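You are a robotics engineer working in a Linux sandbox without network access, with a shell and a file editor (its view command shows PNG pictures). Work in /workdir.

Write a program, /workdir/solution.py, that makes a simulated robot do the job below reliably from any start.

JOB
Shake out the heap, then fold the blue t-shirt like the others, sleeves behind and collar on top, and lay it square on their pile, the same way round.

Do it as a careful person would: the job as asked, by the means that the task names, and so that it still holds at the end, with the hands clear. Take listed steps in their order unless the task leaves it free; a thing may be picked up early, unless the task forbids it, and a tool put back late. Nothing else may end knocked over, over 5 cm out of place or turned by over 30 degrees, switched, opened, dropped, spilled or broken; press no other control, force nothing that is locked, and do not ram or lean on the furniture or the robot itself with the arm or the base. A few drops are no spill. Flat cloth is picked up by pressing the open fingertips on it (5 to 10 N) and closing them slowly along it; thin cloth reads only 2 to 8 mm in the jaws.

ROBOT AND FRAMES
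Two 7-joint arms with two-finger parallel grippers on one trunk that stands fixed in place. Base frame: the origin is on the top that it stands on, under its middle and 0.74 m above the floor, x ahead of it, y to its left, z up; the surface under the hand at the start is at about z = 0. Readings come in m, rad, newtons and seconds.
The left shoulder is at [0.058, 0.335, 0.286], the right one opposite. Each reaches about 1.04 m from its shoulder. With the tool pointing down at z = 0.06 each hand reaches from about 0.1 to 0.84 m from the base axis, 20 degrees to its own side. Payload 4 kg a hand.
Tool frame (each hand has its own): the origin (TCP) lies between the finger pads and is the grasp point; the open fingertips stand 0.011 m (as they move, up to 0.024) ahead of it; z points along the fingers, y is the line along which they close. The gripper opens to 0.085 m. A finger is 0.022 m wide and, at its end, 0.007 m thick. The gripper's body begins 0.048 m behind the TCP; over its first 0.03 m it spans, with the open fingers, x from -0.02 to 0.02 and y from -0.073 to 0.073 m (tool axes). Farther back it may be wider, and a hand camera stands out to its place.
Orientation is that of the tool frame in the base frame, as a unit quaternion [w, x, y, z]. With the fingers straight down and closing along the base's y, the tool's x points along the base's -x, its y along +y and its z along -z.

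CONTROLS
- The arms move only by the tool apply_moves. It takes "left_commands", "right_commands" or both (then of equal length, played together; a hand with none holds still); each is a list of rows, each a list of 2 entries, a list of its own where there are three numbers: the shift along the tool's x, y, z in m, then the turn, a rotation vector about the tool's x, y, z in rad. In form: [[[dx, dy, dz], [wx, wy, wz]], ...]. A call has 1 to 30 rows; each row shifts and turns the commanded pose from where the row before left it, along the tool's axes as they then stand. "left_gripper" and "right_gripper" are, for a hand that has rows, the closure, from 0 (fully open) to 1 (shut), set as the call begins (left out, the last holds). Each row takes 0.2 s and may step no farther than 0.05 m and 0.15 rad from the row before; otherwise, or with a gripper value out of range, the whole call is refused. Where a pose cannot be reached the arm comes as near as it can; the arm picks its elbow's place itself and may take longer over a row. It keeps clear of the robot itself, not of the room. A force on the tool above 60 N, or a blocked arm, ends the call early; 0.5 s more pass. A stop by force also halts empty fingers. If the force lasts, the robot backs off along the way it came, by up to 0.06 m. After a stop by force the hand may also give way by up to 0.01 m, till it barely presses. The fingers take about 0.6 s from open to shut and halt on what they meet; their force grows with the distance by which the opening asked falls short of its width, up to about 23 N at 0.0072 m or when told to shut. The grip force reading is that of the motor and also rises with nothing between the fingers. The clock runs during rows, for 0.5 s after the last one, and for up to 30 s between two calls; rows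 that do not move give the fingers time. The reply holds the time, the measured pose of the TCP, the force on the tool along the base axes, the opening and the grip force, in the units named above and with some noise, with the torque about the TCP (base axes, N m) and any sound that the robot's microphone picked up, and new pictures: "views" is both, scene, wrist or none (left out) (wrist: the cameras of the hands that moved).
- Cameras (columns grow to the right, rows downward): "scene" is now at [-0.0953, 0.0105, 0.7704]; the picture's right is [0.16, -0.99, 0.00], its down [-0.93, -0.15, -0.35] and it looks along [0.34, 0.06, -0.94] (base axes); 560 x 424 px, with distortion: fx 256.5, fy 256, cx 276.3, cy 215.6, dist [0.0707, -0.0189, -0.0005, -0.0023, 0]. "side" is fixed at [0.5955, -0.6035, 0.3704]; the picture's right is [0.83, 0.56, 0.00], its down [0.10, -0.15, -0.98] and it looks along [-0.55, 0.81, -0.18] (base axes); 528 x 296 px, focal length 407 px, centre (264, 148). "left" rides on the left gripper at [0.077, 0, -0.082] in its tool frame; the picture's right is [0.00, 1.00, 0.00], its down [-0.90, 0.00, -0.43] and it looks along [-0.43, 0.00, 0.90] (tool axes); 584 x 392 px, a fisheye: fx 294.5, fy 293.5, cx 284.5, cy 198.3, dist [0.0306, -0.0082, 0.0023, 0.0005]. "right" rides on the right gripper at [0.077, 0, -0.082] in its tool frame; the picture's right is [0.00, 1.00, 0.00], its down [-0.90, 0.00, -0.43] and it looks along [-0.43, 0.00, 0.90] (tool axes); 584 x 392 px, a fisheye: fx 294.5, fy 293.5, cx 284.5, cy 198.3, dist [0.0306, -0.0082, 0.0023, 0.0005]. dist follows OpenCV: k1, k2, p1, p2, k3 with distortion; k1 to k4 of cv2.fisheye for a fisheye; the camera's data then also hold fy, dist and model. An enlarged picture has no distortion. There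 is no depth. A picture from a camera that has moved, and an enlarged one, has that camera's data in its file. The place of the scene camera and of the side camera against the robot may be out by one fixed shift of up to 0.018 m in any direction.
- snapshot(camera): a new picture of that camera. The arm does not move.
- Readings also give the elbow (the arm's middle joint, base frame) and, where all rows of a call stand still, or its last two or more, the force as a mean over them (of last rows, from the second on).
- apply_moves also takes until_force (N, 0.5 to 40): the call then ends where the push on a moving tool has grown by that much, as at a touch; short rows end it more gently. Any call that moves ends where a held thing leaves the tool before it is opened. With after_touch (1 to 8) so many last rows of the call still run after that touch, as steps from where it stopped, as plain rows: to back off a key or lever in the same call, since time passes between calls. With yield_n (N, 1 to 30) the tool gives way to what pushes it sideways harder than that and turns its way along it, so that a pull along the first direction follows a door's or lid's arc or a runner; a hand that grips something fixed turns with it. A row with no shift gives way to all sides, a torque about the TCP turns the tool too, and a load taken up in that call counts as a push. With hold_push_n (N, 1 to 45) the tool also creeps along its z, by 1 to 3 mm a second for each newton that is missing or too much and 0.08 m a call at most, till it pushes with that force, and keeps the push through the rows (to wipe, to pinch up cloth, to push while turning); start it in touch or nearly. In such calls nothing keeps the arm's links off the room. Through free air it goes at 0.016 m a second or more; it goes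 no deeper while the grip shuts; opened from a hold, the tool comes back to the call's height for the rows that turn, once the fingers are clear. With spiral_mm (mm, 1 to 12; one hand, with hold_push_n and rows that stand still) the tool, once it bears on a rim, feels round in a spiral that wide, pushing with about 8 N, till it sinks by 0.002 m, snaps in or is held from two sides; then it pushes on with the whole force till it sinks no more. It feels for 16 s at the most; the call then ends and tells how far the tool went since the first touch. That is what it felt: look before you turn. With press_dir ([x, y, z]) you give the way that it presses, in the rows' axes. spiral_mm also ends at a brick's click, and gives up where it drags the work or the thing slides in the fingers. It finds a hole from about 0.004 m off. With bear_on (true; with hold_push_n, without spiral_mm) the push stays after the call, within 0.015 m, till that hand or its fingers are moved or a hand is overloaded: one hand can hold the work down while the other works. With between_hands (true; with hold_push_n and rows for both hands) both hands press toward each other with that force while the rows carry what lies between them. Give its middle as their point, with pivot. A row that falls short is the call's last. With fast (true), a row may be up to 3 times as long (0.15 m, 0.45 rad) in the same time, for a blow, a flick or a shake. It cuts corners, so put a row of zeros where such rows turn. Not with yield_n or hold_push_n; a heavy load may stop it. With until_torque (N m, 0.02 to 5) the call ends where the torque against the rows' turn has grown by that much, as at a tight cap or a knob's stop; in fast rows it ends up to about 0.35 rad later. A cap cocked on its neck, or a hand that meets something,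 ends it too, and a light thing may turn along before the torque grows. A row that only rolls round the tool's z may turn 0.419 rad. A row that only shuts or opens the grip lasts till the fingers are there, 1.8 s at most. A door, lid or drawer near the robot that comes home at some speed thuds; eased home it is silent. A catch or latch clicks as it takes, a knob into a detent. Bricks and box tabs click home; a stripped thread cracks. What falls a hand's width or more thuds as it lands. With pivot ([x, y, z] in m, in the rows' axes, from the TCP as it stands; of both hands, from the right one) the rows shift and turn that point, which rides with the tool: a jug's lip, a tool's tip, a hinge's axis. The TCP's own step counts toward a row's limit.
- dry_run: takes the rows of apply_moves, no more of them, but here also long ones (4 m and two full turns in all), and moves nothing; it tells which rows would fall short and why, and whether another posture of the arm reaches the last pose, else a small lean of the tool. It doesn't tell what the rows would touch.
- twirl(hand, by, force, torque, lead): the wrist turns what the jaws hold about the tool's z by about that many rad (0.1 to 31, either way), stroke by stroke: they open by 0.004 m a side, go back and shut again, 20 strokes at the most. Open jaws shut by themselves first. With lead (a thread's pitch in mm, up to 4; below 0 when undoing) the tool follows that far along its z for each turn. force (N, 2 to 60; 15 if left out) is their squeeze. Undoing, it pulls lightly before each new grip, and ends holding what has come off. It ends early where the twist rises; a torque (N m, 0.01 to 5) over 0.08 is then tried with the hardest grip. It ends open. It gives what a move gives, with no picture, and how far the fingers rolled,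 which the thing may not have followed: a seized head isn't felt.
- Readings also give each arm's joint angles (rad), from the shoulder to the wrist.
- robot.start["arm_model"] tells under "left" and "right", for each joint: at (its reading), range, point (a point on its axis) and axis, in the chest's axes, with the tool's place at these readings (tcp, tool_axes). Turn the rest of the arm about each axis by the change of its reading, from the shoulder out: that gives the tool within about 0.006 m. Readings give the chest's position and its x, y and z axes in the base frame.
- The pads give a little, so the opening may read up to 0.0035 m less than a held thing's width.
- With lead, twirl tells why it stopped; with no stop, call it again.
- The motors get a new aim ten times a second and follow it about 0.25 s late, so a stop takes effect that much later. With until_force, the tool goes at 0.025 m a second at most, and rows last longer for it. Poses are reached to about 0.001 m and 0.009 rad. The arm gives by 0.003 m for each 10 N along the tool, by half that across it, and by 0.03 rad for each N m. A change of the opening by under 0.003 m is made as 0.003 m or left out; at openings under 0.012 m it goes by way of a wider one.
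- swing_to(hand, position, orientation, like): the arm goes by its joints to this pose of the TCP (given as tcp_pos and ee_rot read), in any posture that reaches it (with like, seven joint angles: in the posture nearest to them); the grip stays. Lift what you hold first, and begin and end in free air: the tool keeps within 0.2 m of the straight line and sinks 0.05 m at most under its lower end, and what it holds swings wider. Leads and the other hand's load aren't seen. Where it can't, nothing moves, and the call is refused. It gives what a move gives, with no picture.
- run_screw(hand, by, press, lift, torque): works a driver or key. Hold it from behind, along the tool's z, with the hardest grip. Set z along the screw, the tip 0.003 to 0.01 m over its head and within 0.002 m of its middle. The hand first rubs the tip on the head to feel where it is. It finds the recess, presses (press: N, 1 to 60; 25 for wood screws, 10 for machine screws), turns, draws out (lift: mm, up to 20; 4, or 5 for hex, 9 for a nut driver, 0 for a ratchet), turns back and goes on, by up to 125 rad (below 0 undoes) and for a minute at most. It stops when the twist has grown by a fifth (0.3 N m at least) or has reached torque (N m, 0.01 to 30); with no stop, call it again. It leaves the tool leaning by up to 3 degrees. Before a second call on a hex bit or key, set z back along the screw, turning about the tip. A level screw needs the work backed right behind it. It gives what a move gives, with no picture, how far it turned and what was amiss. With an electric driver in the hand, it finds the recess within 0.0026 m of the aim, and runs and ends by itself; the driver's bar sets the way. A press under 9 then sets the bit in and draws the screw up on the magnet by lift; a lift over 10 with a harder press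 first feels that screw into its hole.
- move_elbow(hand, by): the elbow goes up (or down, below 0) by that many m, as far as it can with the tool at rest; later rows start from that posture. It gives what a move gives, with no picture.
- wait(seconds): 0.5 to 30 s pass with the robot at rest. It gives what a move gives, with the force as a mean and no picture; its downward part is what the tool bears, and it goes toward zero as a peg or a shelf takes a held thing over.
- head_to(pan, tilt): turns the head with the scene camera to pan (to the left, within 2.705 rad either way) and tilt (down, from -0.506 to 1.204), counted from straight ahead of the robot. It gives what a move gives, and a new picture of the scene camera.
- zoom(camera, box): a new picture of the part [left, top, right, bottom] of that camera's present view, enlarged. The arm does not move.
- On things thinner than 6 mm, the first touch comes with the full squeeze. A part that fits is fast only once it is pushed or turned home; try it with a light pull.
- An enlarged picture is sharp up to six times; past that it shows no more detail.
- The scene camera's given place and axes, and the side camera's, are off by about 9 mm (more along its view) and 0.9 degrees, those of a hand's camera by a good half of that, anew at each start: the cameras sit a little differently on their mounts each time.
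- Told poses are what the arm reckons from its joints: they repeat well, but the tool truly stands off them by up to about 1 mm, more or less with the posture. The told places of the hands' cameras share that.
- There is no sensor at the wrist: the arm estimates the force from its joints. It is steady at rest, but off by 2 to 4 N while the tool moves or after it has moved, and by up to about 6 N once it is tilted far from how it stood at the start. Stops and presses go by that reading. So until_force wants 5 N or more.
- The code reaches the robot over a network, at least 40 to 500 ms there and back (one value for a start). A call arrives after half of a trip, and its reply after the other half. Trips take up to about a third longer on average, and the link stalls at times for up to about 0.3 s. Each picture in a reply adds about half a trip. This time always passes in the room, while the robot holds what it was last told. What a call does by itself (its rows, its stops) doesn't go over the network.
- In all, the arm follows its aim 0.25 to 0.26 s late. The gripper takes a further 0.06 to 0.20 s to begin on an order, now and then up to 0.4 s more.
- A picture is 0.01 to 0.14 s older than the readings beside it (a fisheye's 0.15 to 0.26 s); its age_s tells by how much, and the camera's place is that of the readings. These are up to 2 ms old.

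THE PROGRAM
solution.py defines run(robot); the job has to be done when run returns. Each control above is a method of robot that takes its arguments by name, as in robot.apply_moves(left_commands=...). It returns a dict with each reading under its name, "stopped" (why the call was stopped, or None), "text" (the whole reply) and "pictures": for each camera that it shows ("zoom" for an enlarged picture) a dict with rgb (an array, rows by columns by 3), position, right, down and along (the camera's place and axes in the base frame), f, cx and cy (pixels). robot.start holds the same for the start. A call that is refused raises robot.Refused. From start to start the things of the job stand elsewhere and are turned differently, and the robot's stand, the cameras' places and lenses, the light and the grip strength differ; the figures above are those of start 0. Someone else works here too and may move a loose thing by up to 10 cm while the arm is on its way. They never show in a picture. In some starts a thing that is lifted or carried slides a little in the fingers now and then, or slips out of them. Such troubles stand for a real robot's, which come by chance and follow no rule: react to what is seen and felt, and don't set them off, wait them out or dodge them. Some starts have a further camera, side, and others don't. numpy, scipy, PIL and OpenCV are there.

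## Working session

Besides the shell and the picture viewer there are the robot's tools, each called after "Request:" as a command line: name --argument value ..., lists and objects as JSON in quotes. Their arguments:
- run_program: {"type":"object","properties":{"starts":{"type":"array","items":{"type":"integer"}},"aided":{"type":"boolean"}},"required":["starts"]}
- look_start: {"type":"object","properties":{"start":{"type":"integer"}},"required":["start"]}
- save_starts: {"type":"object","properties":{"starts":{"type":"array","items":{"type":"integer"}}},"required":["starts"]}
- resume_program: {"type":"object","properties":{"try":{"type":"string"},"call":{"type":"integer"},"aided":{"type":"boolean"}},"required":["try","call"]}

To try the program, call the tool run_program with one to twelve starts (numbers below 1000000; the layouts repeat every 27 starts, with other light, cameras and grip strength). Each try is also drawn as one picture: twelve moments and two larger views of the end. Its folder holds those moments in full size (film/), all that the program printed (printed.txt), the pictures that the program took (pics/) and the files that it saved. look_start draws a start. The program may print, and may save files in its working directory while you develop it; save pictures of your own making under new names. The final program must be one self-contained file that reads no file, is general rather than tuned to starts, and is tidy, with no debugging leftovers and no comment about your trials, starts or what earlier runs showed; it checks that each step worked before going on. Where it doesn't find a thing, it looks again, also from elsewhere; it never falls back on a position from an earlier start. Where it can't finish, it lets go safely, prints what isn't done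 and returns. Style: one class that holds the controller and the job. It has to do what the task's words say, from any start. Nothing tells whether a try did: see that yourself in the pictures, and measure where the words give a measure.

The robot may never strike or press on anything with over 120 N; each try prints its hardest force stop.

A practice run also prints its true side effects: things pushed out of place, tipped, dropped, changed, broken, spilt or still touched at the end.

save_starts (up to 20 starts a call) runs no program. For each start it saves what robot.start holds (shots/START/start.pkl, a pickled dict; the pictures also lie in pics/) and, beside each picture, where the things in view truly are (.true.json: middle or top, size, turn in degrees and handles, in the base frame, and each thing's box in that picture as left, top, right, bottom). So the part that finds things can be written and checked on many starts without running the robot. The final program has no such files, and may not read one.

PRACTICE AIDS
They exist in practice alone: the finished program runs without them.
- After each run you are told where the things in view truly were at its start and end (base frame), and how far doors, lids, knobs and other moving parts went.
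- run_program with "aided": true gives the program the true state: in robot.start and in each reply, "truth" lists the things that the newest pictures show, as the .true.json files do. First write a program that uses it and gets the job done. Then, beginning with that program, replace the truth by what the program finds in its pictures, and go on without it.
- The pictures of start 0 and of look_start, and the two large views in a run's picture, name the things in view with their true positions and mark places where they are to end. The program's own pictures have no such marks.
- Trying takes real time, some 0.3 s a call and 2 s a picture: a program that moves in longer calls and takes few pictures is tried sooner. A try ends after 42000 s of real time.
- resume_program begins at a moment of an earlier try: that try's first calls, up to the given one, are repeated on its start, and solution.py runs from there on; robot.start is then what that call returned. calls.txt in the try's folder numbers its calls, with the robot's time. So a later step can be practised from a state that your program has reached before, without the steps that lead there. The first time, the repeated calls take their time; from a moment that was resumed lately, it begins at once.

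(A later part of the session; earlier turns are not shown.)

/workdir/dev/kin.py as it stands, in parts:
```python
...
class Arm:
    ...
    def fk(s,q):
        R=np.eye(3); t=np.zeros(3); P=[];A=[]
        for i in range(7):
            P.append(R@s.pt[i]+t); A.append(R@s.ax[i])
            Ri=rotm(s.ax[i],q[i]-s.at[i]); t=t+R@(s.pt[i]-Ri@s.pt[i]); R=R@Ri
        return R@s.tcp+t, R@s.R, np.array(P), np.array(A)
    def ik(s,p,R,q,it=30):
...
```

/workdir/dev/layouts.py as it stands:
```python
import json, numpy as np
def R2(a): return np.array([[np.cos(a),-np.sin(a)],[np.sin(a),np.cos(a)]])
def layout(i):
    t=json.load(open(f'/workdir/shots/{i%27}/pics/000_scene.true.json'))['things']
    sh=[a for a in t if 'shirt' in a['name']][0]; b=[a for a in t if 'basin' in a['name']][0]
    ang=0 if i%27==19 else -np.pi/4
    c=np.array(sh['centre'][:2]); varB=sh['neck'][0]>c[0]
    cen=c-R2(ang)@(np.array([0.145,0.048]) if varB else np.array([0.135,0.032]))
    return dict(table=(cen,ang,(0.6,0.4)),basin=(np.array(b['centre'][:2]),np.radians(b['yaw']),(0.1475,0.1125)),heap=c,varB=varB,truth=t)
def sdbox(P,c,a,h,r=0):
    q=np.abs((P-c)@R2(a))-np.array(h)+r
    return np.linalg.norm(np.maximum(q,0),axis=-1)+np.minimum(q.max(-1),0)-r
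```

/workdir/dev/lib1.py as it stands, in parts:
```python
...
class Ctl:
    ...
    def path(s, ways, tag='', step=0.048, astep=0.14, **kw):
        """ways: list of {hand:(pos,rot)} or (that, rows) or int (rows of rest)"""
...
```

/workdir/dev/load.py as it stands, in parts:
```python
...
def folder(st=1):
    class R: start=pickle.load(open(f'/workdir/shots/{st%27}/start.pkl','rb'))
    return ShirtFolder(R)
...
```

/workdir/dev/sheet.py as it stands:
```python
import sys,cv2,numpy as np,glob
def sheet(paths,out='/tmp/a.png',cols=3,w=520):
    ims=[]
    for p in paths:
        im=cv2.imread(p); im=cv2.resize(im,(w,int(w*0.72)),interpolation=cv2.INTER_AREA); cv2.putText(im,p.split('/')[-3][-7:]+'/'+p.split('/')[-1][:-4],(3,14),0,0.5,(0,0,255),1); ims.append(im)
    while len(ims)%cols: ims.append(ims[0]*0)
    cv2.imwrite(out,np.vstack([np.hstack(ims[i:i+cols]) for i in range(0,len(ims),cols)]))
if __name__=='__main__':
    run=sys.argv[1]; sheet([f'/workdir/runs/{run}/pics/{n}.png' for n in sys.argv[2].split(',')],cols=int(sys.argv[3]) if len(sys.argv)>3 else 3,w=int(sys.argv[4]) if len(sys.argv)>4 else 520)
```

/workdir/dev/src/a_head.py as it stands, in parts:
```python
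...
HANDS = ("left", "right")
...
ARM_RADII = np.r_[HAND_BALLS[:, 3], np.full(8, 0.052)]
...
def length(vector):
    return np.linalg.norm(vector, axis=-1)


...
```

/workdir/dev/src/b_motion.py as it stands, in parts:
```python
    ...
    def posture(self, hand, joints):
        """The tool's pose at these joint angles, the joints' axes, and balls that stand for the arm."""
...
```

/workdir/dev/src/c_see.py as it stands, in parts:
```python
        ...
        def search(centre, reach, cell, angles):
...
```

```bash
cd /workdir/dev; cat > t_probe.py <<'E'
from load import *
import re
from kin import Arm
f=folder(1); st0=pickle.load(open('/workdir/shots/1/start.pkl','rb')); A={h:Arm(st0,h) for h in HANDS}
D=[]
for d in sorted(glob.glob('/workdir/runs/009_*/probes.pkl')):
    for p in pickle.load(open(d,'rb')):
        m=re.search(r"\(row (\d+): ([^;]*); short by ([0-9.]+) m",p['text']); h=p['hand']; o='left' if h=='right' else 'right'
        dist=0.005*int(m[1])-float(m[3]) if m else 0.15; why=m[2][-12:] if m else 'ok'
        q=p['q'][h].copy(); P,R,_,_=A[h].fk(q)
        for s in np.linspace(0,dist,10): q,_,_=A[h].ik(P+s*p['d'],R,q)
        D.append(dict(st=d.split('start')[1].split('/')[0],name=p['name'],hand=h,why=why,dist=dist,q={h:q,o:p['q'][o]},q0=p['q']))
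pickle.dump(D,open('/tmp/probes.pkl','wb'))
for e in sorted(D,key=lambda e:(e['why'],e['name'])):
    h=e['hand']; o='left' if h=='right' else 'right'
    a,b=f.posture(h,e['q'][h]),f.posture(o,e['q'][o])
    g=length(a.balls[:,None]-b.balls)-ARM_RADII[:,None]-ARM_RADII; i,j=np.unravel_index(g.argmin(),g.shape)
    g2=(length(a.balls[:,None]-f.body[:,:3])-ARM_RADII[:,None]-f.body[:,3])[:18]; k,l=np.unravel_index(g2.argmin(),g2.shape)
    if e['why']!='ok' or min(g.min(),g2.min())<0.02: print(e['st'],e['name'],h,e['why'],'%.3f'%e['dist'],'arms %.3f %d-%d'%(g.min(),i,j),'body %.3f %d'%(g2.min(),k),f.body[l,:3].round(2))
E
python3 t_probe.py; grep -h MISS ../runs/009_*/log.txt | awk '{print $4}' | sort -n | tr '\n' ' '; python3 - <<'E'
import pickle
s=pickle.load(open('/workdir/shots/1/start.pkl','rb')); print(s['arm_model']['left']); print(s['arm_model'].keys())
E
```

```text
10 col-1 right he other arm 0.110 arms 0.004 4-19 body 0.000 0 [0.06 0.33 0.29]
11 col-1 right he other arm 0.125 arms -0.010 4-19 body 0.003 0 [0.06 0.33 0.29]
12 col-1 right he other arm 0.075 arms -0.002 11-14 body 0.033 2 [0.06 0.33 0.29]
14 col-1 right he other arm 0.075 arms 0.007 11-14 body 0.018 0 [0.06 0.33 0.29]
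15 col-1 right he other arm 0.091 arms 0.001 4-19 body 0.016 2 [0.06 0.33 0.29]
17 col-1 right he other arm 0.075 arms 0.001 4-19 body -0.007 0 [0.06 0.33 0.29]
18 col-1 right he other arm 0.106 arms 0.000 5-19 body 0.000 1 [0.06 0.33 0.29]
20 col-1 right he other arm 0.105 arms -0.004 4-19 body -0.001 0 [0.06 0.33 0.29]
21 col-1 right he other arm 0.090 arms 0.002 4-19 body 0.009 0 [0.06 0.33 0.29]
22 col-1 right he other arm 0.115 arms -0.009 5-19 body -0.001 1 [0.06 0.33 0.29]
4 col-1 right he other arm 0.126 arms -0.002 4-19 body 0.001 0 [0.06 0.33 0.29]
8 col-1 right he other arm 0.105 arms 0.009 4-19 body -0.000 0 [0.06 0.33 0.29]
10 col0 right he other arm 0.060 arms -0.008 4-18 body 0.000 5 [0.06 0.33 0.29]
11 col0 right he other arm 0.070 arms -0.011 4-19 body -0.012 0 [0.06 0.33 0.29]
12 col0 right he other arm 0.007 arms 0.011 6-19 body 0.020 14 [-0.08  0.    0.55]
14 col0 right he other arm 0.085 arms -0.003 6-19 body 0.003 5 [0.06 0.33 0.29]
15 col0 right he other arm 0.045 arms -0.003 6-19 body 0.005 5 [0.06 0.33 0.29]
17 col0 right he other arm 0.040 arms 0.010 4-19 body -0.013 0 [0.06 0.33 0.29]
18 col0 right he other arm 0.001 arms 0.016 5-7 body 0.002 1 [0.06 0.33 0.29]
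20 col0 right he other arm 0.070 arms 0.001 6-19 body 0.005 3 [0.06 0.33 0.29]
21 col0 right he other arm 0.085 arms -0.013 9-18 body 0.005 5 [0.06 0.33 0.29]
22 col0 right he other arm 0.025 arms 0.005 5-19 body 0.001 1 [0.06 0.33 0.29]
8 col0 right he other arm 0.072 arms -0.004 6-19 body 0.001 5 [0.06 0.33 0.29]
10 col1 right he other arm 0.001 arms 0.002 6-19 body 0.017 6 [0.06 0.33 0.29]
11 col1 right he other arm 0.032 arms 0.013 4-19 body -0.002 4 [0.06 0.33 0.29]
14 col1 right he other arm 0.045 arms 0.002 9-19 body 0.013 6 [0.06 0.33 0.29]
17 col1 right he other arm 0.017 arms 0.010 7-19 body 0.000 4 [0.06 0.33 0.29]
18 col1 right he other arm 0.001 arms 0.008 7-19 body 0.000 3 [0.06 0.33 0.29]
20 col1 right he other arm 0.006 arms 0.020 7-6 body 0.021 6 [0.06 0.33 0.29]
21 col1 right he other arm 0.055 arms -0.007 9-19 body 0.003 9 [0.06 0.33 0.29]
22 col1 right he other arm 0.001 arms 0.021 6-7 body 0.005 14 [-0.08  0.    0.55]
8 col1 right he other arm 0.030 arms 0.001 6-19 body 0.008 9 [0.06 0.33 0.29]
11 col2 right he other arm 0.016 arms 0.001 11-17 body 0.011 14 [-0.07  0.    0.5 ]
17 col2 right he other arm 0.017 arms -0.007 11-17 body 0.018 13 [-0.07  0.    0.5 ]
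18 col2 right he other arm 0.010 arms 0.001 11-17 body 0.013 13 [-0.07  0.    0.5 ]
20 col2 right he other arm 0.007 arms 0.012 11-18 body 0.013 14 [-0.07  0.    0.5 ]
21 col2 right he other arm 0.006 arms 0.002 12-17 body 0.010 14 [-0.07  0.    0.5 ]
22 col2 right he other arm 0.001 arms 0.005 11-17 body 0.006 14 [-0.07  0.    0.5 ]
11 col3 right he other arm 0.025 arms 0.002 11-17 body 0.015 14 [-0.06  0.    0.45]
17 col3 right he other arm 0.026 arms -0.006 11-17 body 0.026 13 [-0.07  0.    0.5 ]
18 col3 right he other arm 0.017 arms 0.003 11-17 body 0.017 13 [-0.06  0.    0.45]
20 col3 right he other arm 0.006 arms 0.015 11-18 body 0.012 14 [-0.07  0.    0.5 ]
21 col3 right he other arm 0.007 arms 0.003 11-18 body 0.010 14 [-0.07  0.    0.5 ]
22 col3 right he other arm 0.015 arms 0.002 11-17 body 0.008 14 [-0.07  0.    0.5 ]
10 hands left he other arm 0.066 arms -0.040 4-7 body 0.105 7 [0.06 0.33 0.29]
11 hands left he other arm 0.070 arms -0.042 9-8 body 0.114 17 [0.06 0.33 0.29]
12 hands left he other arm 0.056 arms -0.027 4-7 body 0.114 17 [0.06 0.33 0.29]
14 hands left he other arm 0.066 arms -0.026 4-7 body 0.114 17 [0.06 0.33 0.29]
14 hands left he other arm 0.120 arms -0.064 9-8 body 0.099 4 [0.06 0.33 0.16]
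15 hands left he other arm 0.050 arms -0.029 9-8 body 0.112 7 [0.06 0.33 0.29]
17 hands left he other arm 0.075 arms -0.041 6-7 body 0.114 17 [0.06 0.33 0.29]
20 hands left he other arm 0.070 arms -0.034 4-7 body 0.114 17 [0.06 0.33 0.29]
21 hands left he other arm 0.086 arms -0.054 9-8 body 0.114 17 [0.06 0.33 0.29]
21 hands left he other arm 0.086 arms -0.055 9-8 body 0.088 15 [-0.09  0.    0.8 ]
22 hands left he other arm 0.085 arms -0.040 8-9 body 0.114 17 [0.06 0.33 0.29]
4 hands left he other arm 0.107 arms -0.027 9-8 body 0.114 17 [0.06 0.33 0.29]
8 hands left he other arm 0.085 arms -0.036 9-8 body 0.099 7 [0.06 0.33 0.29]
8 hands left he other arm 0.105 arms -0.064 9-8 body 0.115 17 [0.06 0.33 0.29]
10 mast0 right he other arm 0.076 arms 0.001 2-19 body 0.004 3 [0.06 0.33 0.29]
12 mast0 right he other arm 0.010 arms 0.011 6-19 body 0.018 14 [-0.08  0.    0.55]
15 mast0 right he other arm 0.065 arms -0.004 4-19 body 0.005 3 [0.06 0.33 0.29]
21 mast0 right he other arm 0.100 arms -0.004 6-19 body 0.002 5 [0.06 0.33 0.29]
8 mast0 right he other arm 0.071 arms 0.010 6-19 body 0.012 5 [0.06 0.33 0.29]
10 mast1 right he other arm 0.001 arms 0.003 6-19 body 0.017 6 [0.06 0.33 0.29]
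14 mast1 right he other arm 0.055 arms 0.017 9-19 body 0.017 14 [-0.08  0.    0.55]
20 mast1 right he other arm 0.010 arms 0.022 6-19 body 0.021 6 [0.06 0.33 0.29]
21 mast1 right he other arm 0.055 arms 0.002 9-19 body 0.008 9 [0.06 0.33 0.29]
22 mast1 right he other arm 0.005 arms 0.023 5-19 body 0.005 14 [-0.08  0.    0.55]
8 mast1 right he other arm 0.030 arms 0.007 6-19 body 0.012 9 [0.06 0.33 0.29]
20 own left he other arm 0.116 arms -0.039 6-7 body 0.097 15 [-0.09  0.    0.8 ]
21 own left he other arm 0.090 arms -0.054 9-8 body 0.091 15 [-0.09  0.    0.8 ]
8 own left he other arm 0.111 arms -0.060 9-8 body 0.115 17 [0.06 0.33 0.29]
14 own left he shoulder) 0.125 arms -0.047 9-8 body 0.096 6 [0.06 0.33 0.23]
11 hands left ok 0.150 arms -0.027 4-5 body 0.115 17 [0.06 0.33 0.29]
17 hands left ok 0.150 arms -0.031 4-5 body -0.037 13 [-0.07  0.    0.5 ]
18 hands left ok 0.150 arms -0.028 6-4 body 0.007 13 [-0.07  0.    0.5 ]
20 hands left ok 0.150 arms -0.051 9-8 body 0.077 15 [-0.09  0.    0.8 ]
22 hands left ok 0.150 arms -0.019 6-4 body 0.044 15 [-0.09  0.    0.6 ]
10 mast-1 right ok 0.150 arms 0.164 7-6 body 0.012 11 [-0.09  0.    0.6 ]
11 mast-1 right ok 0.150 arms 0.161 4-19 body 0.012 9 [-0.07  0.    0.5 ]
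12 mast-1 right ok 0.150 arms 0.144 4-19 body 0.015 11 [-0.09  0.    0.6 ]
15 mast-1 right ok 0.150 arms 0.147 4-19 body 0.014 5 [-0.05  0.    0.4 ]
17 mast-1 right ok 0.150 arms 0.108 7-5 body -0.008 5 [-0.05  0.    0.4 ]
18 mast-1 right ok 0.150 arms 0.152 5-7 body 0.012 11 [-0.09  0.    0.6 ]
20 mast-1 right ok 0.150 arms 0.151 4-19 body 0.011 11 [-0.09  0.    0.6 ]
21 mast-1 right ok 0.150 arms 0.141 4-19 body 0.013 11 [-0.09  0.    0.6 ]
22 mast-1 right ok 0.150 arms 0.160 5-19 body 0.013 4 [-0.05  0.    0.4 ]
4 mast-1 right ok 0.150 arms 0.169 4-19 body 0.001 12 [-0.09  0.    0.6 ]
8 mast-1 right ok 0.150 arms 0.163 7-6 body 0.001 11 [-0.09  0.    0.6 ]
11 mast0 right ok 0.150 arms 0.112 7-19 body 0.008 12 [-0.09  0.    0.6 ]
14 mast0 right ok 0.150 arms 0.027 4-19 body 0.013 13 [-0.09  0.    0.6 ]
17 mast0 right ok 0.150 arms 0.147 7-6 body 0.005 5 [-0.04  0.    0.35]
18 mast0 right ok 0.150 arms 0.125 5-19 body -0.035 12 [-0.09  0.    0.6 ]
20 mast0 right ok 0.150 arms 0.023 2-19 body 0.000 0 [0.06 0.33 0.29]
22 mast0 right ok 0.150 arms 0.096 5-19 body 0.002 12 [-0.09  0.    0.6 ]
11 mast1 right ok 0.150 arms 0.081 7-19 body 0.005 12 [-0.09  0.    0.6 ]
17 mast1 right ok 0.150 arms 0.130 7-6 body -0.002 5 [-0.03  0.    0.3 ]
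18 mast1 right ok 0.150 arms 0.117 5-19 body -0.040 12 [-0.08  0.    0.55]
14 mast2 right ok 0.150 arms 0.146 7-9 body -0.025 11 [-0.04  0.    0.35]
20 mast2 right ok 0.150 arms 0.124 11-17 body -0.017 12 [-0.06  0.    0.45]
21 mast2 right ok 0.150 arms 0.093 11-17 body -0.048 13 [-0.07  0.    0.5 ]
8 mast2 right ok 0.150 arms 0.140 4-19 body -0.033 13 [-0.07  0.    0.5 ]
14 mast3 right ok 0.150 arms 0.142 7-9 body -0.035 11 [-0.04  0.    0.35]
20 mast3 right ok 0.150 arms 0.128 11-18 body -0.026 11 [-0.04  0.    0.35]
21 mast3 right ok 0.150 arms 0.100 11-17 body -0.044 13 [-0.07  0.    0.5 ]
22 mast3 right ok 0.150 arms 0.097 11-18 body -0.021 8 [-0.02  0.    0.2 ]
8 mast3 right ok 0.150 arms 0.152 7-9 body -0.032 13 [-0.07  0.    0.5 ]
11 own left ok 0.150 arms -0.026 9-8 body 0.114 17 [0.06 0.33 0.29]
17 own left ok 0.150 arms -0.012 9-8 body 0.058 14 [-0.08  0.    0.55]
18 own left ok 0.150 arms -0.029 8-9 body 0.080 15 [-0.09  0.    0.8 ]
22 own left ok 0.150 arms -0.017 8-9 body 0.097 15 [-0.09  0.    0.65]
14 col2 right robot's body 0.040 arms 0.044 9-19 body 0.006 6 [0.06 0.33 0.23]
8 col2 right robot's body 0.055 arms 0.032 9-19 body 0.007 6 [0.06 0.33 0.23]
14 col3 right robot's body 0.060 arms 0.045 10-19 body -0.004 4 [0.06 0.33 0.16]
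8 col3 right robot's body 0.076 arms 0.032 10-19 body -0.003 4 [0.06 0.33 0.16]
18 hands left robot's body 0.091 arms -0.039 8-9 body 0.114 17 [0.06 0.33 0.29]
17 mast2 right robot's body 0.056 arms 0.037 11-17 body -0.001 1 [-0.06  0.    0.1 ]
18 mast2 right robot's body 0.140 arms 0.084 11-17 body -0.015 6 [-0.02  0.    0.2 ]
22 mast2 right robot's body 0.145 arms 0.095 11-17 body -0.011 8 [-0.03  0.    0.25]
17 mast3 right robot's body 0.037 arms 0.027 11-17 body 0.003 9 [-0.03  0.    0.25]
18 mast3 right robot's body 0.065 arms 0.043 11-17 body -0.014 7 [-0.01  0.    0.15]
10 own left robot's body 0.095 arms 0.071 6-7 body -0.017 0 [0.06 0.33 0.29]
11 own left robot's body 0.130 arms 0.120 5-7 body -0.016 0 [0.06 0.33 0.29]
12 own left robot's body 0.100 arms 0.060 6-7 body -0.017 0 [0.06 0.33 0.29]
14 own left robot's body 0.100 arms 0.070 6-7 body -0.018 0 [0.06 0.33 0.29]
15 own left robot's body 0.131 arms 0.112 5-7 body -0.017 0 [0.06 0.33 0.29]
17 own left robot's body 0.136 arms 0.127 5-7 body -0.020 0 [0.06 0.33 0.29]
18 own left robot's body 0.095 arms 0.077 7-6 body -0.018 1 [0.06 0.33 0.29]
20 own left robot's body 0.100 arms 0.060 6-7 body -0.015 0 [0.06 0.33 0.29]
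21 own left robot's body 0.130 arms 0.123 5-7 body -0.015 0 [0.06 0.33 0.29]
22 own left robot's body 0.095 arms 0.079 7-6 body -0.015 1 [0.06 0.33 0.29]
4 own left robot's body 0.095 arms 0.076 6-7 body -0.017 0 [0.06 0.33 0.29]
8 own left robot's body 0.091 arms 0.083 5-7 body -0.014 0 [0.06 0.33 0.29]
0.39 0.42 0.47 0.53 0.55 0.59 0.62 0.67 0.69 0.69 0.73 0.74 0.75 0.79 0.84 0.87 1.03 1.06 1.08 1.18 1.18 1.29 1.58 1.67 1.73 1.84 1.89 1.95 1.96 1.99 2.01 2.24 3.15 {'at': [-0.53267, 0.65904, -1.35246, 1.45997, 0.64158, 1.52542, 2.34415], 'range': [[-3.05433, 3.05433], [-2.19911, 2.19911], [-3.05433, 3.05433], [0.03491, 2.53073], [-3.05433, 3.05433], [-2.04204, 2.04204], [-3.05433, 3.05433]], 'point': [[0.06, 0.33, -0.1283], [0.0573, 0.3346, 0.0], [0.165, 0.4055, 0.1664], [0.2724, 0.4673, 0.3365], [0.4143, 0.3145, 0.331], [0.4881, 0.2387, 0.3263], [0.4881, 0.2384, 0.1589]], 'axis': [[0.0, 0.0, -1.0], [-0.5078, 0.8615, 0.0], [0.5275, 0.3109, 0.7906], [0.5549, 0.5785, -0.5978], [0.6976, -0.7151, -0.0444], [0.7158, 0.6983, 0.0001], [0.0007, -0.0006, -1.0]], 'slides': [False, False, False, False, False, False, False], 'tcp': [0.4882, 0.2384, 0.0168], 'tool_axes': [[-1.0, 0.0003, -0.0007], [0.0003, 1.0, -0.0006], [0.0007, -0.0006, -1.0]]}
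dict_keys(['left', 'right'])
```

```bash
cd /workdir/dev; python3 - <<'E'
import glob,sys
sys.path.insert(0,'.')
from sheet import sheet
P=[]
for s in (15,8,21):
    P+=sorted(glob.glob(f'/workdir/runs/009_start{s}/pics/*scene.png'))[-3:]
sheet(P,cols=3,w=560)
E
```

```text
(no output)
```

View /tmp/a.png

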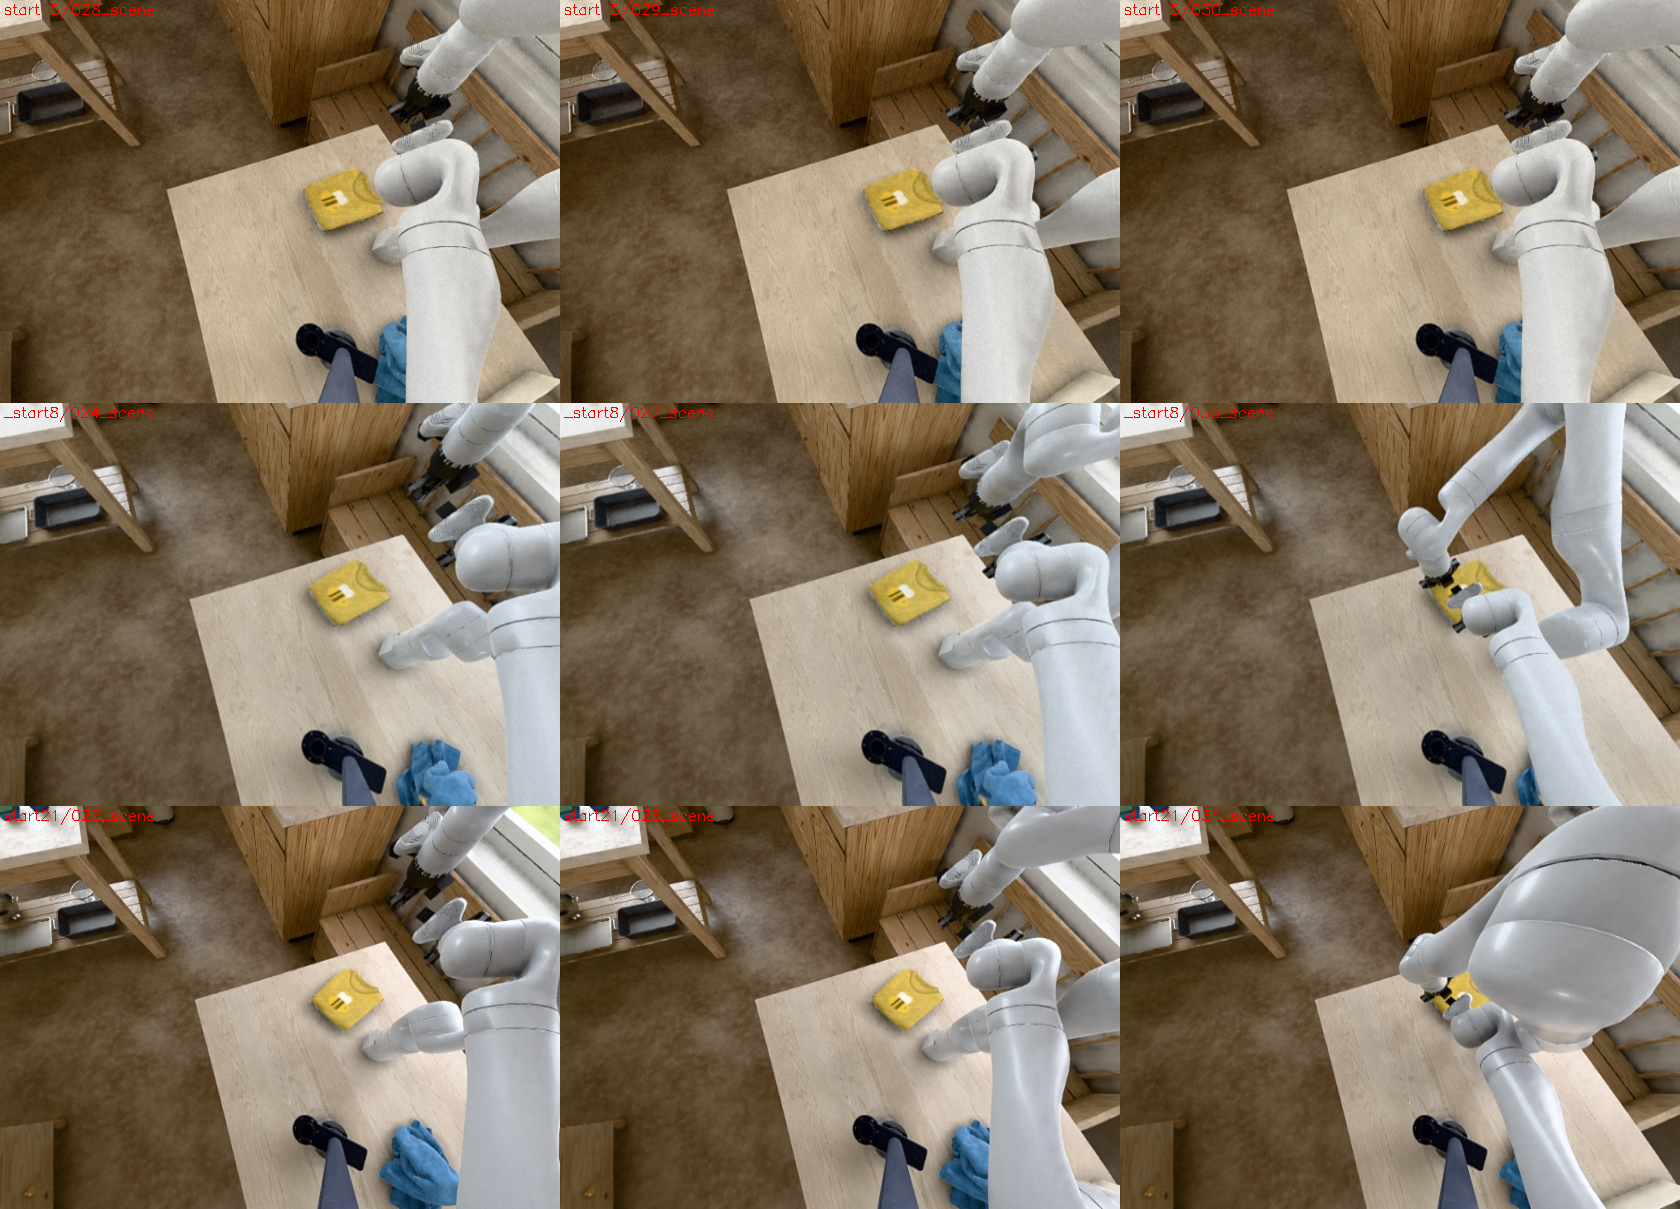

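```bash
cd /workdir/dev; cat > t_probe2.py <<'E'
from load import *
f=folder(1); D=pickle.load(open('/tmp/probes.pkl','rb'))
E=[e for e in D if e['why']=='he other arm' and e['hand']=='right']
def gaps(p):
    out=[]
    for e in E:
        a,b=f.posture('right',e['q']['right']),f.posture('left',e['q']['left'])
        up=(b.points[3]-b.points[1]); up/=length(up); ax=b.hinges[1]
        extra=np.array([b.points[1]+p[0]*ax,b.points[1]-p[1]*ax,b.points[1]+0.08*up+p[3]*ax,b.points[1]+0.16*up+p[4]*ax,b.points[1]+0.24*up,b.points[1]+0.32*up])
        r=np.r_[p[2],p[2],p[5],p[5],p[6],p[6]]
        g=length(a.balls[:,None]-extra)-ARM_RADII[:,None]-r; out.append((g.min(),*np.unravel_index(g.argmin(),g.shape)))
    return np.array(out)
best=None
for s in (1,-1):
    r=least_squares(lambda p:np.r_[gaps(p)[:,0],0.1*(p-[0.03,0.03,0.05,0,0,0.05,0.05])],[0.03,0.03,0.05,0.015*s,0.01*s,0.05,0.05],loss='soft_l1',f_scale=0.004); print(r.x.round(3),gaps(r.x)[:,0].std())
    if best is None or r.cost<best.cost: best=r
for e,g in zip(E,gaps(best.x)): print(e['st'],e['name'],g.round(3),end=' ; ')
E
python3 t_probe2.py; cat > t_track.py <<'E'
from load import *
import re,io
from kin import Arm
st0=pickle.load(open('/workdir/shots/1/start.pkl','rb')); A={h:Arm(st0,h) for h in HANDS}
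print(open('/workdir/runs/009_start10/calls.txt').read()[:1500])
E
python3 t_track.py; sed -n '/PLAN/,$p' ../runs/009_start10/log.txt | head -14 | cut -c1-250; for s in 8 11 14 17 20; do echo $s; sed -n '/PLAN/,$p' ../runs/009_start$s/log.txt | grep -E "l tip|MISS" | head -12 | cut -c1-200 | sed 's/F .*gap//'; done
```

```text
[ 0.078  0.017  0.058 -0.001  0.028  0.047  0.057] 0.006471672920885708
[ 0.077  0.013  0.057 -0.022 -0.076  0.029  0.059] 0.0061943571583237735
10 col-1 [-0.002  0.     1.   ] ; 10 col0 [-0.006  2.     2.   ] ; 10 mast0 [0.003 2.    2.   ] ; 10 col1 [1.e-03 6.e+00 2.e+00] ; 10 mast1 [2.e-03 6.e+00 2.e+00] ; 11 col-1 [0.006 0.    1.   ] ; 11 col0 [-0.01  0.    1.  ] ; 11 col1 [2.e-03 4.e+00 1.e+00] ; 11 col2 [-4.0e-03  1.1e+01  4.0e+00] ; 11 col3 [-2.0e-03  1.1e+01  4.0e+00] ; 12 col-1 [3.0e-03 1.1e+01 5.0e+00] ; 12 col0 [-1.e-03  4.e+00  3.e+00] ; 12 mast0 [1.e-03 4.e+00 3.e+00] ; 14 col-1 [5.0e-03 1.1e+01 5.0e+00] ; 14 col0 [-3.e-03  6.e+00  2.e+00] ; 14 col1 [-2.e-03  9.e+00  3.e+00] ; 14 mast1 [0.013 9.    3.   ] ; 15 col-1 [7.0e-03 1.1e+01 5.0e+00] ; 15 col0 [-2.e-03  4.e+00  2.e+00] ; 15 mast0 [0. 4. 2.] ; 17 col-1 [0.001 0.    1.   ] ; 17 col0 [-0.004  0.     1.   ] ; 17 col1 [-1.e-03  4.e+00  0.e+00] ; 17 col2 [-0.012 11.     4.   ] ; 17 col3 [-9.0e-03  1.1e+01  4.0e+00] ; 18 col-1 [-0.002  1.     1.   ] ; 18 col0 [0.003 1.    1.   ] ; 18 col1 [-0.  3.  1.] ; 18 col2 [-3.0e-03  1.1e+01  4.0e+00] ; 18 col3 [-1.0e-03  1.1e+01  4.0e+00] ; 20 col-1 [-0.002  0.     1.   ] ; 20 col0 [-1.e-03  4.e+00  2.e+00] ; 20 col1 [7.e-03 9.e+00 3.e+00] ; 20 mast1 [0.012 9.    3.   ] ; 20 col2 [ 0.017 11.     4.   ] ; 20 col3 [ 0.02 11.    4.  ] ; 21 col-1 [6.0e-03 1.1e+01 5.0e+00] ; 21 col0 [-0.007  6.     2.   ] ; 21 mast0 [-0.  6.  2.] ; 21 col1 [-2.e-03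  9.e+00  2.e+00] ; 21 mast1 [8.e-03 9.e+00 2.e+00] ; 21 col2 [-3.0e-03  1.2e+01  4.0e+00] ; 21 col3 [-1.0e-03  1.2e+01  4.0e+00] ; 22 col-1 [-0.001  1.     1.   ] ; 22 col0 [-0.  1.  1.] ; 22 col1 [0.007 5.    1.   ] ; 22 mast1 [0.006 5.    1.   ] ; 22 col2 [ 0. 11.  4.] ; 22 col3 [-1.0e-03  1.1e+01  4.0e+00] ; 4 col-1 [-3.e-03  8.e+00  3.e+00] ; 8 col-1 [-0.002  0.     1.   ] ; 8 col0 [-0.012  4.     3.   ] ; 8 mast0 [-3.e-03  4.e+00  3.e+00] ; 8 col1 [2.e-03 6.e+00 2.e+00] ; 8 mast1 [0.008 6.    2.   ] ; 1 1.1 s apply_moves
2 2.4 s apply_moves
3 4.8 s swing_to
4 7.8 s swing_to
5 9.4 s head_to
6 9.9 s snapshot
7 12.8 s head_to
8 13.3 s snapshot
9 15.1 s wait
10 26.1 s swing_to
11 30.9 s swing_to
12 32.5 s apply_moves
13 35.9 s apply_moves
14 36.3 s dry_run
15 36.6 s dry_run
16 38.3 s apply_moves
17 40.5 s apply_moves
18 40.9 s dry_run
19 41.2 s dry_run
20 44.3 s apply_moves
21 44.9 s dry_run
22 45.2 s dry_run
23 47.6 s apply_moves
24 48.1 s dry_run
25 48.5 s dry_run
26 49.7 s apply_moves
27 50.8 s apply_moves
28 51.8 s apply_moves

  PLAN cost 60 strain 5.0 handicap 0 stacking_plan of 4 9.7s {'llean': '9@4', 'lroll': '4@2', 'rlean': '12@13', 'smooth': 29}
[0, 5, 6, 7, 10, 11, 14, 16, 19, 22, 23, 26, 27, 28, 29, 31, 34, 36, 43] 9
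10 swing_to[] swing<trial<run clock 26.1 real 34/99 
     l tip [0.4333, 0.1777, 0.2903] yaw/lean [-0.58, -0.66, -0.19] F [0.4, 1.4, -0.8] gap 0.0853 0.0 [0.9, 0.0, 0.0, 2.1, 0.8, 0.9, 2.5]
11 swing_to[] swing<trial<run clock 30.9 real 16/115 
     r tip [0.5378, 0.0734, 0.2902] yaw/lean [5.46, -0.27, -0.11] F [-0.2, 0.4, -0.9] gap 0.0853 0.1 [0.6, 0.6, -0.4, 1.1, 0.3, 1.2, 1.4]
12 apply_moves[1] trial<run<<module> clock 32.5 real 5/120 
     l tip [0.4331, 0.1779, 0.2902] yaw/lean [-0.58, -0.66, -0.19] F [0.2, 1.5, -0.9] gap 0.0071 0.1 [0.9, 0.0, 0.0, 2.1, 0.8, 0.9, 2.5]
     r tip [0.5377, 0.0734, 0.2902] yaw/lean [5.46, -0.27, -0.11] F [-0.1, 0.3, -1.0] gap 0.0076 0.1 [0.6, 0.6, -0.4, 1.1, 0.3, 1.2, 1.4]
13 apply_moves[9] follow<follow<trial clock 35.9 real 11/131 
     l tip [0.1061, 0.1769, 0.2896] yaw/lean [-0.48, -0.12, -0.12] F [-0.4, 0.1, 0.5] gap 0.0071 0.1 [1.1, -0.3, -0.3, 2.1, 0.1, 1.4, 2.2]
     r tip [0.2345, 0.1029, 0.2905] yaw/lean [5.68, -0.01, 0.11] F [0.6, 0.7, -0.6] gap 0.0076 0.0 [0.9, 0.5, -0.5, 1.2, 0.3, 1.6, 1.1]
  MISS 0.001 drift 0.75 {'left': [1.9, -0.3, 0.2, 2.1, 0.2, 1.5, 2.0], 'right': [0.9, 0.5, -0.5, 1.2, 0.3, 1.6, 1.1]}
PROBE hands left left hand would fall short: row 14, 15, 16, 17, 18, 19, 20, 21, 22, 23, 24, 25, 26, 27, 28, 29, 30 (row 14: the arm would meet the other arm; short by 0.004 m and 0.0 rad; no clear posture reaches the last pose from here; it does wit
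8
     l tip [0.4332, 0.1773, 0.2898] yaw/lean [-0.59, -0.67, -0.2]  0.0853 0.0 [0.8, 0.0, -0.1, 2.1, 0.9, 1.0, 2.5]
     l tip [0.4333, 0.1776, 0.2897] yaw/lean [-0.59, -0.67, -0.2]  0.0071 0.0 [0.8, 0.0, -0.1, 2.1, 0.9, 1.0, 2.5]
     l tip [0.1058, 0.1768, 0.2902] yaw/lean [-0.46, -0.24, -0.03]  0.0071 0.1 [1.1, -0.4, -0.4, 2.1, 0.1, 1.4, 2.2]
  MISS 0.001 drift 0.59 {'left': [1.7, -0.3, -0.1, 2.1, 0.2, 1.4, 1.9], 'right': [1.0, 0.5, -0.5, 1.3, 0.3, 1.5, 1.2]}
     l tip [-0.0696, 0.1922, 0.2912] yaw/lean [-0.43, -0.11, -0.02]  0.0071 0.1 [1.1, -0.4, -0.9, 2.0, -0.2, 1.5, 1.7]
  MISS 0.001 drift 0.69 {'left': [1.8, -0.2, -0.5, 2.0, -0.0, 1.4, 1.3], 'right': [1.3, 0.5, -0.5, 1.2, 0.3, 1.5, 0.9]}
     l tip [-0.2295, 0.334, 0.2899] yaw/lean [5.67, 0.04, 0.01]  0.0071 0.1 [1.2, -0.6, -1.1, 1.9, -0.6, 1.6, 1.5]
  MISS 0.002 drift 0.79 {'left': [2.0, -0.1, -1.1, 1.9, -0.1, 1.3, 0.7], 'right': [1.6, 0.6, -0.5, 1.0, 0.3, 1.4, 0.5]}
     l tip [-0.1013, 0.6322, 0.2911] yaw/lean [5.57, 0.02, -0.32]  0.0071 0.1 [2.1, -0.8, -0.9, 2.0, -0.9, 1.7, 0.9]
  MISS 0.002 drift 0.62 {'left': [2.7, -0.3, -1.0, 2.0, -0.5, 1.1, 0.3], 'right': [1.6, 0.9, -0.3, 0.8, 0.7, 0.8, 0.6]}
     l tip [-0.0992, 0.6325, 0.2317] yaw/lean [5.57, 0.02, -0.46]  0.0071 0.0 [2.0, -0.8, -1.0, 2.2, -1.1, 1.6, 1.1]
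  MISS 0.001 drift 0.73 {'left': [2.7, -0.2, -1.0, 2.2, -0.7, 0.8, 0.5], 'right': [1.6, 1.0, -0.3, 0.8, 0.7, 0.7, 0.5]}
11
     l tip [0.2618, 0.1655, 0.2902] yaw/lean [0.15, -0.21, -0.01]  0.0852 0.0 [1.8, -0.3, 0.6, 2.1, 0.4, 1.3, 1.7]
     l tip [0.2619, 0.1656, 0.2901] yaw/lean [0.15, -0.21, -0.01]  0.0088 0.0 [1.8, -0.3, 0.6, 2.1, 0.4, 1.3, 1.7]
     l tip [0.18, 0.1721, 0.2901] yaw/lean [-0.13, -0.15, -0.04]  0.0088 0.0 [1.9, -0.4, 0.5, 2.1, 0.3, 1.4, 1.8]
     l tip [0.1054, 0.1773, 0.2905] yaw/lean [-0.4, -0.15, -0.05]  0.0088 0.0 [2.0, -0.4, 0.2, 2.1, 0.2, 1.5, 1.7]
     l tip [-0.0685, 0.1911, 0.2901] yaw/lean [-0.46, -0.07, -0.04]  0.0088 0.0 [2.1, -0.2, -0.2, 2.0, -0.0, 1.4, 1.3]
     l tip [-0.1416, 0.2755, 0.2902] yaw/lean [-0.72, -0.07, 0.01]  0.0088 0.1 [2.3, -0.2, -0.5, 2.0, -0.1, 1.4, 1.1]
     l tip [-0.209, 0.3525, 0.2898] yaw/lean [5.26, 0.03, 0.0]  0.0088 0.0 [2.4, -0.1, -0.7, 1.9, -0.1, 1.3, 1.1]
     l tip [-0.1143, 0.4599, 0.2899] yaw/lean [4.91, -0.07, -0.04]  0.0088 0.0 [2.6, -0.3, -0.8, 2.0, -0.2, 1.4, 1.2]
     l tip [-0.1144, 0.46, 0.2317] yaw/lean [4.87, -0.16, -0.13]  0.0088 0.0 [2.6, -0.1, -0.8, 2.1, -0.3, 1.2, 1.3]
     l tip [-0.3058, 0.4221, 0.0797] yaw/lean [4.9, -0.23, -0.1]  0.0088 0.1 [2.9, 0.7, -0.6, 1.8, 0.2, 1.0, 1.0]
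     l tip [-0.3344, 0.4145, 0.0586] yaw/lean [4.92, -0.28, -0.09]  0.0088 0.1 [2.9, 0.8, -0.5, 1.7, 0.2, 1.0, 1.0]
     l tip [-0.3643, 0.4094, 0.0709] yaw/lean [4.92, -0.25, -0.08]  0.0088 0.0 [2.9, 0.8, -0.5, 1.6, 0.2, 1.1, 1.0]
14
     l tip [0.4325, 0.1782, 0.2895] yaw/lean [-0.62, -0.53, -0.26]  0.0852 0.1 [1.3, 0.1, 0.4, 2.0, 0.7, 1.0, 2.7]
     l tip [0.4327, 0.1782, 0.2898] yaw/lean [-0.62, -0.53, -0.27]  0.0072 0.1 [1.3, 0.1, 0.4, 2.0, 0.7, 1.0, 2.7]
     l tip [0.1063, 0.1773, 0.2891] yaw/lean [-0.57, 0.02, -0.26]  0.0072 0.0 [1.5, -0.1, 0.1, 2.0, 0.0, 1.5, 2.3]
     l tip [-0.0687, 0.1903, 0.2905] yaw/lean [-0.39, -0.08, -0.16]  0.0072 0.1 [1.7, -0.1, -0.4, 2.0, -0.1, 1.5, 1.4]
     l tip [-0.2365, 0.3231, 0.2895] yaw/lean [-0.45, 0.04, -0.09]  0.0072 0.1 [1.9, -0.0, -1.0, 1.9, -0.1, 1.3, 0.7]
     l tip [-0.1933, 0.562, 0.2883] yaw/lean [5.98, 0.09, -0.24]  0.0072 0.1 [2.2, -0.2, -1.2, 1.9, -0.5, 1.2, 0.2]
     l tip [-0.1911, 0.5622, 0.2324] yaw/lean [6.0, 0.07, -0.33]  0.0072 0.1 [2.0, -0.1, -1.5, 2.1, -0.5, 0.9, 0.2]
  MISS 0.001 drift 0.53 {'left': [2.5, -0.0, -1.1, 2.1, -0.4, 0.8, 0.0], 'right': [1.7, 0.9, -0.1, 0.8, 0.3, 0.7, 1.1]}
     l tip [-0.2327, 0.3693, 0.0804] yaw/lean [6.09, -0.02, -0.28]  0.0072 0.0 [0.5, -0.6, -2.1, 2.3, -0.9, 1.0, 1.4]
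  MISS 0.002 drift 1.89 {'left': [2.4, 0.5, -0.7, 2.3, 0.1, 0.5, 0.2], 'right': [1.7, 0.8, -0.2, 1.5, 0.3, 0.4, 1.0]}
     l tip [-0.2392, 0.3386, 0.0572] yaw/lean [6.08, -0.07, -0.32]  0.0072 0.1 [0.3, -0.7, -2.1, 2.2, -0.9, 1.1, 1.5]
  MISS 0.001 drift 2.01 {'left': [2.4, 0.6, -0.7, 2.2, 0.1, 0.6, 0.3], 'right': [1.6, 0.8, -0.2, 1.6, 0.3, 0.3, 1.0]}
17
     l tip [0.2621, 0.166, 0.2897] yaw/lean [0.16, -0.22, -0.06]  0.0852 0.0 [1.3, -0.2, 0.3, 2.0, 0.3, 1.3, 1.9]
     l tip [0.2622, 0.166, 0.2896] yaw/lean [0.16, -0.22, -0.06]  0.0072 0.0 [1.3, -0.2, 0.3, 2.0, 0.3, 1.3, 1.9]
     l tip [0.1794, 0.1724, 0.29] yaw/lean [-0.14, -0.14, -0.09]  0.0072 0.2 [1.4, -0.3, 0.2, 2.1, 0.2, 1.4, 2.0]
     l tip [0.1057, 0.1767, 0.2906] yaw/lean [-0.39, -0.13, -0.12]  0.0072 0.0 [1.6, -0.3, 0.0, 2.1, 0.1, 1.5, 1.9]
     l tip [-0.0687, 0.1919, 0.2911] yaw/lean [-0.44, -0.06, -0.05]  0.0072 0.0 [1.7, -0.2, -0.4, 2.0, -0.1, 1.4, 1.4]
     l tip [-0.0539, 0.2647, 0.2899] yaw/lean [-0.6, -0.22, -0.02]  0.0072 0.0 [1.9, -0.3, -0.6, 2.1, -0.1, 1.5, 1.3]
     l tip [-0.035, 0.3361, 0.2904] yaw/lean [5.45, -0.27, -0.02]  0.0072 0.0 [2.0, -0.4, -0.7, 2.1, -0.1, 1.6, 1.4]
     l tip [-0.0363, 0.3364, 0.2321] yaw/lean [5.41, -0.27, -0.11]  0.0072 0.1 [1.9, -0.3, -0.7, 2.2, -0.2, 1.4, 1.4]
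     l tip [-0.1894, 0.2098, 0.0805] yaw/lean [-0.88, -0.22, -0.24]  0.0072 0.0 [2.1, 0.6, -0.7, 2.0, 0.3, 0.9, 1.1]
     l tip [-0.2114, 0.1913, 0.0582] yaw/lean [-0.88, -0.28, -0.29]  0.0072 0.1 [2.2, 0.8, -0.6, 1.9, 0.3, 1.0, 1.1]
     l tip [-0.235, 0.1723, 0.0714] yaw/lean [-0.88, -0.23, -0.28]  0.0072 0.1 [2.2, 0.7, -0.6, 1.8, 0.3, 1.1, 1.2]
     l tip [-0.2342, 0.173, 0.1765] yaw/lean [-0.9, -0.05, -0.22]  0.0072 0.0 [2.0, 0.4, -0.7, 1.9, 0.1, 1.1, 1.3]
20
     l tip [0.4339, 0.1782, 0.29] yaw/lean [-0.63, -0.5, -0.23]  0.0853 0.1 [1.0, 0.1, 0.3, 2.0, 0.6, 1.0, 2.7]
     l tip [0.4339, 0.1782, 0.29] yaw/lean [-0.63, -0.5, -0.23]  0.0072 0.1 [1.0, 0.1, 0.3, 2.0, 0.6, 1.0, 2.7]
     l tip [0.1045, 0.1777, 0.2908] yaw/lean [-0.56, -0.09, -0.4]  0.0072 0.0 [1.3, -0.0, -0.2, 2.0, 0.1, 1.6, 2.1]
     l tip [-0.0678, 0.1905, 0.2907] yaw/lean [-0.4, -0.1, -0.14]  0.0072 0.0 [1.6, -0.1, -0.5, 2.0, -0.1, 1.5, 1.4]
     l tip [-0.2295, 0.3342, 0.2908] yaw/lean [5.66, 0.04, -0.0]  0.0072 0.0 [1.8, -0.1, -1.1, 1.9, -0.1, 1.3, 0.8]
     l tip [-0.1539, 0.5607, 0.2891] yaw/lean [5.59, 0.03, -0.22]  0.0072 0.0 [2.2, -0.4, -1.1, 1.9, -0.6, 1.4, 0.7]
     l tip [-0.1519, 0.5615, 0.2324] yaw/lean [5.59, 0.04, -0.32]  0.0072 0.0 [2.1, -0.3, -1.2, 2.2, -0.7, 1.1, 0.8]
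     l tip [-0.2623, 0.3979, 0.0806] yaw/lean [5.69, -0.07, -0.31]  0.0072 0.0 [2.6, 0.5, -0.6, 2.1, -0.0, 0.6, 0.6]
     l tip [-0.278, 0.3737, 0.0579] yaw/lean [5.69, -0.15, -0.33]  0.0072 0.0 [2.6, 0.7, -0.5, 2.0, 0.0, 0.7, 0.6]
     l tip [-0.2953, 0.3488, 0.0704] yaw/lean [5.69, -0.11, -0.27]  0.0072 0.0 [2.6, 0.6, -0.5, 2.0, 0.0, 0.8, 0.7]
     l tip [-0.2942, 0.3483, 0.1768] yaw/lean [5.67, -0.01, -0.26]  0.0072 0.0 [2.5, 0.3, -0.6, 1.9, -0.1, 1.0, 0.7]
     l tip [-0.2301, 0.3331, 0.2895] yaw/lean [5.61, 0.08, -0.11]  0.0072 0.1 [2.3, -0.1, -0.7, 1.9, -0.2, 1.2, 0.9]
```

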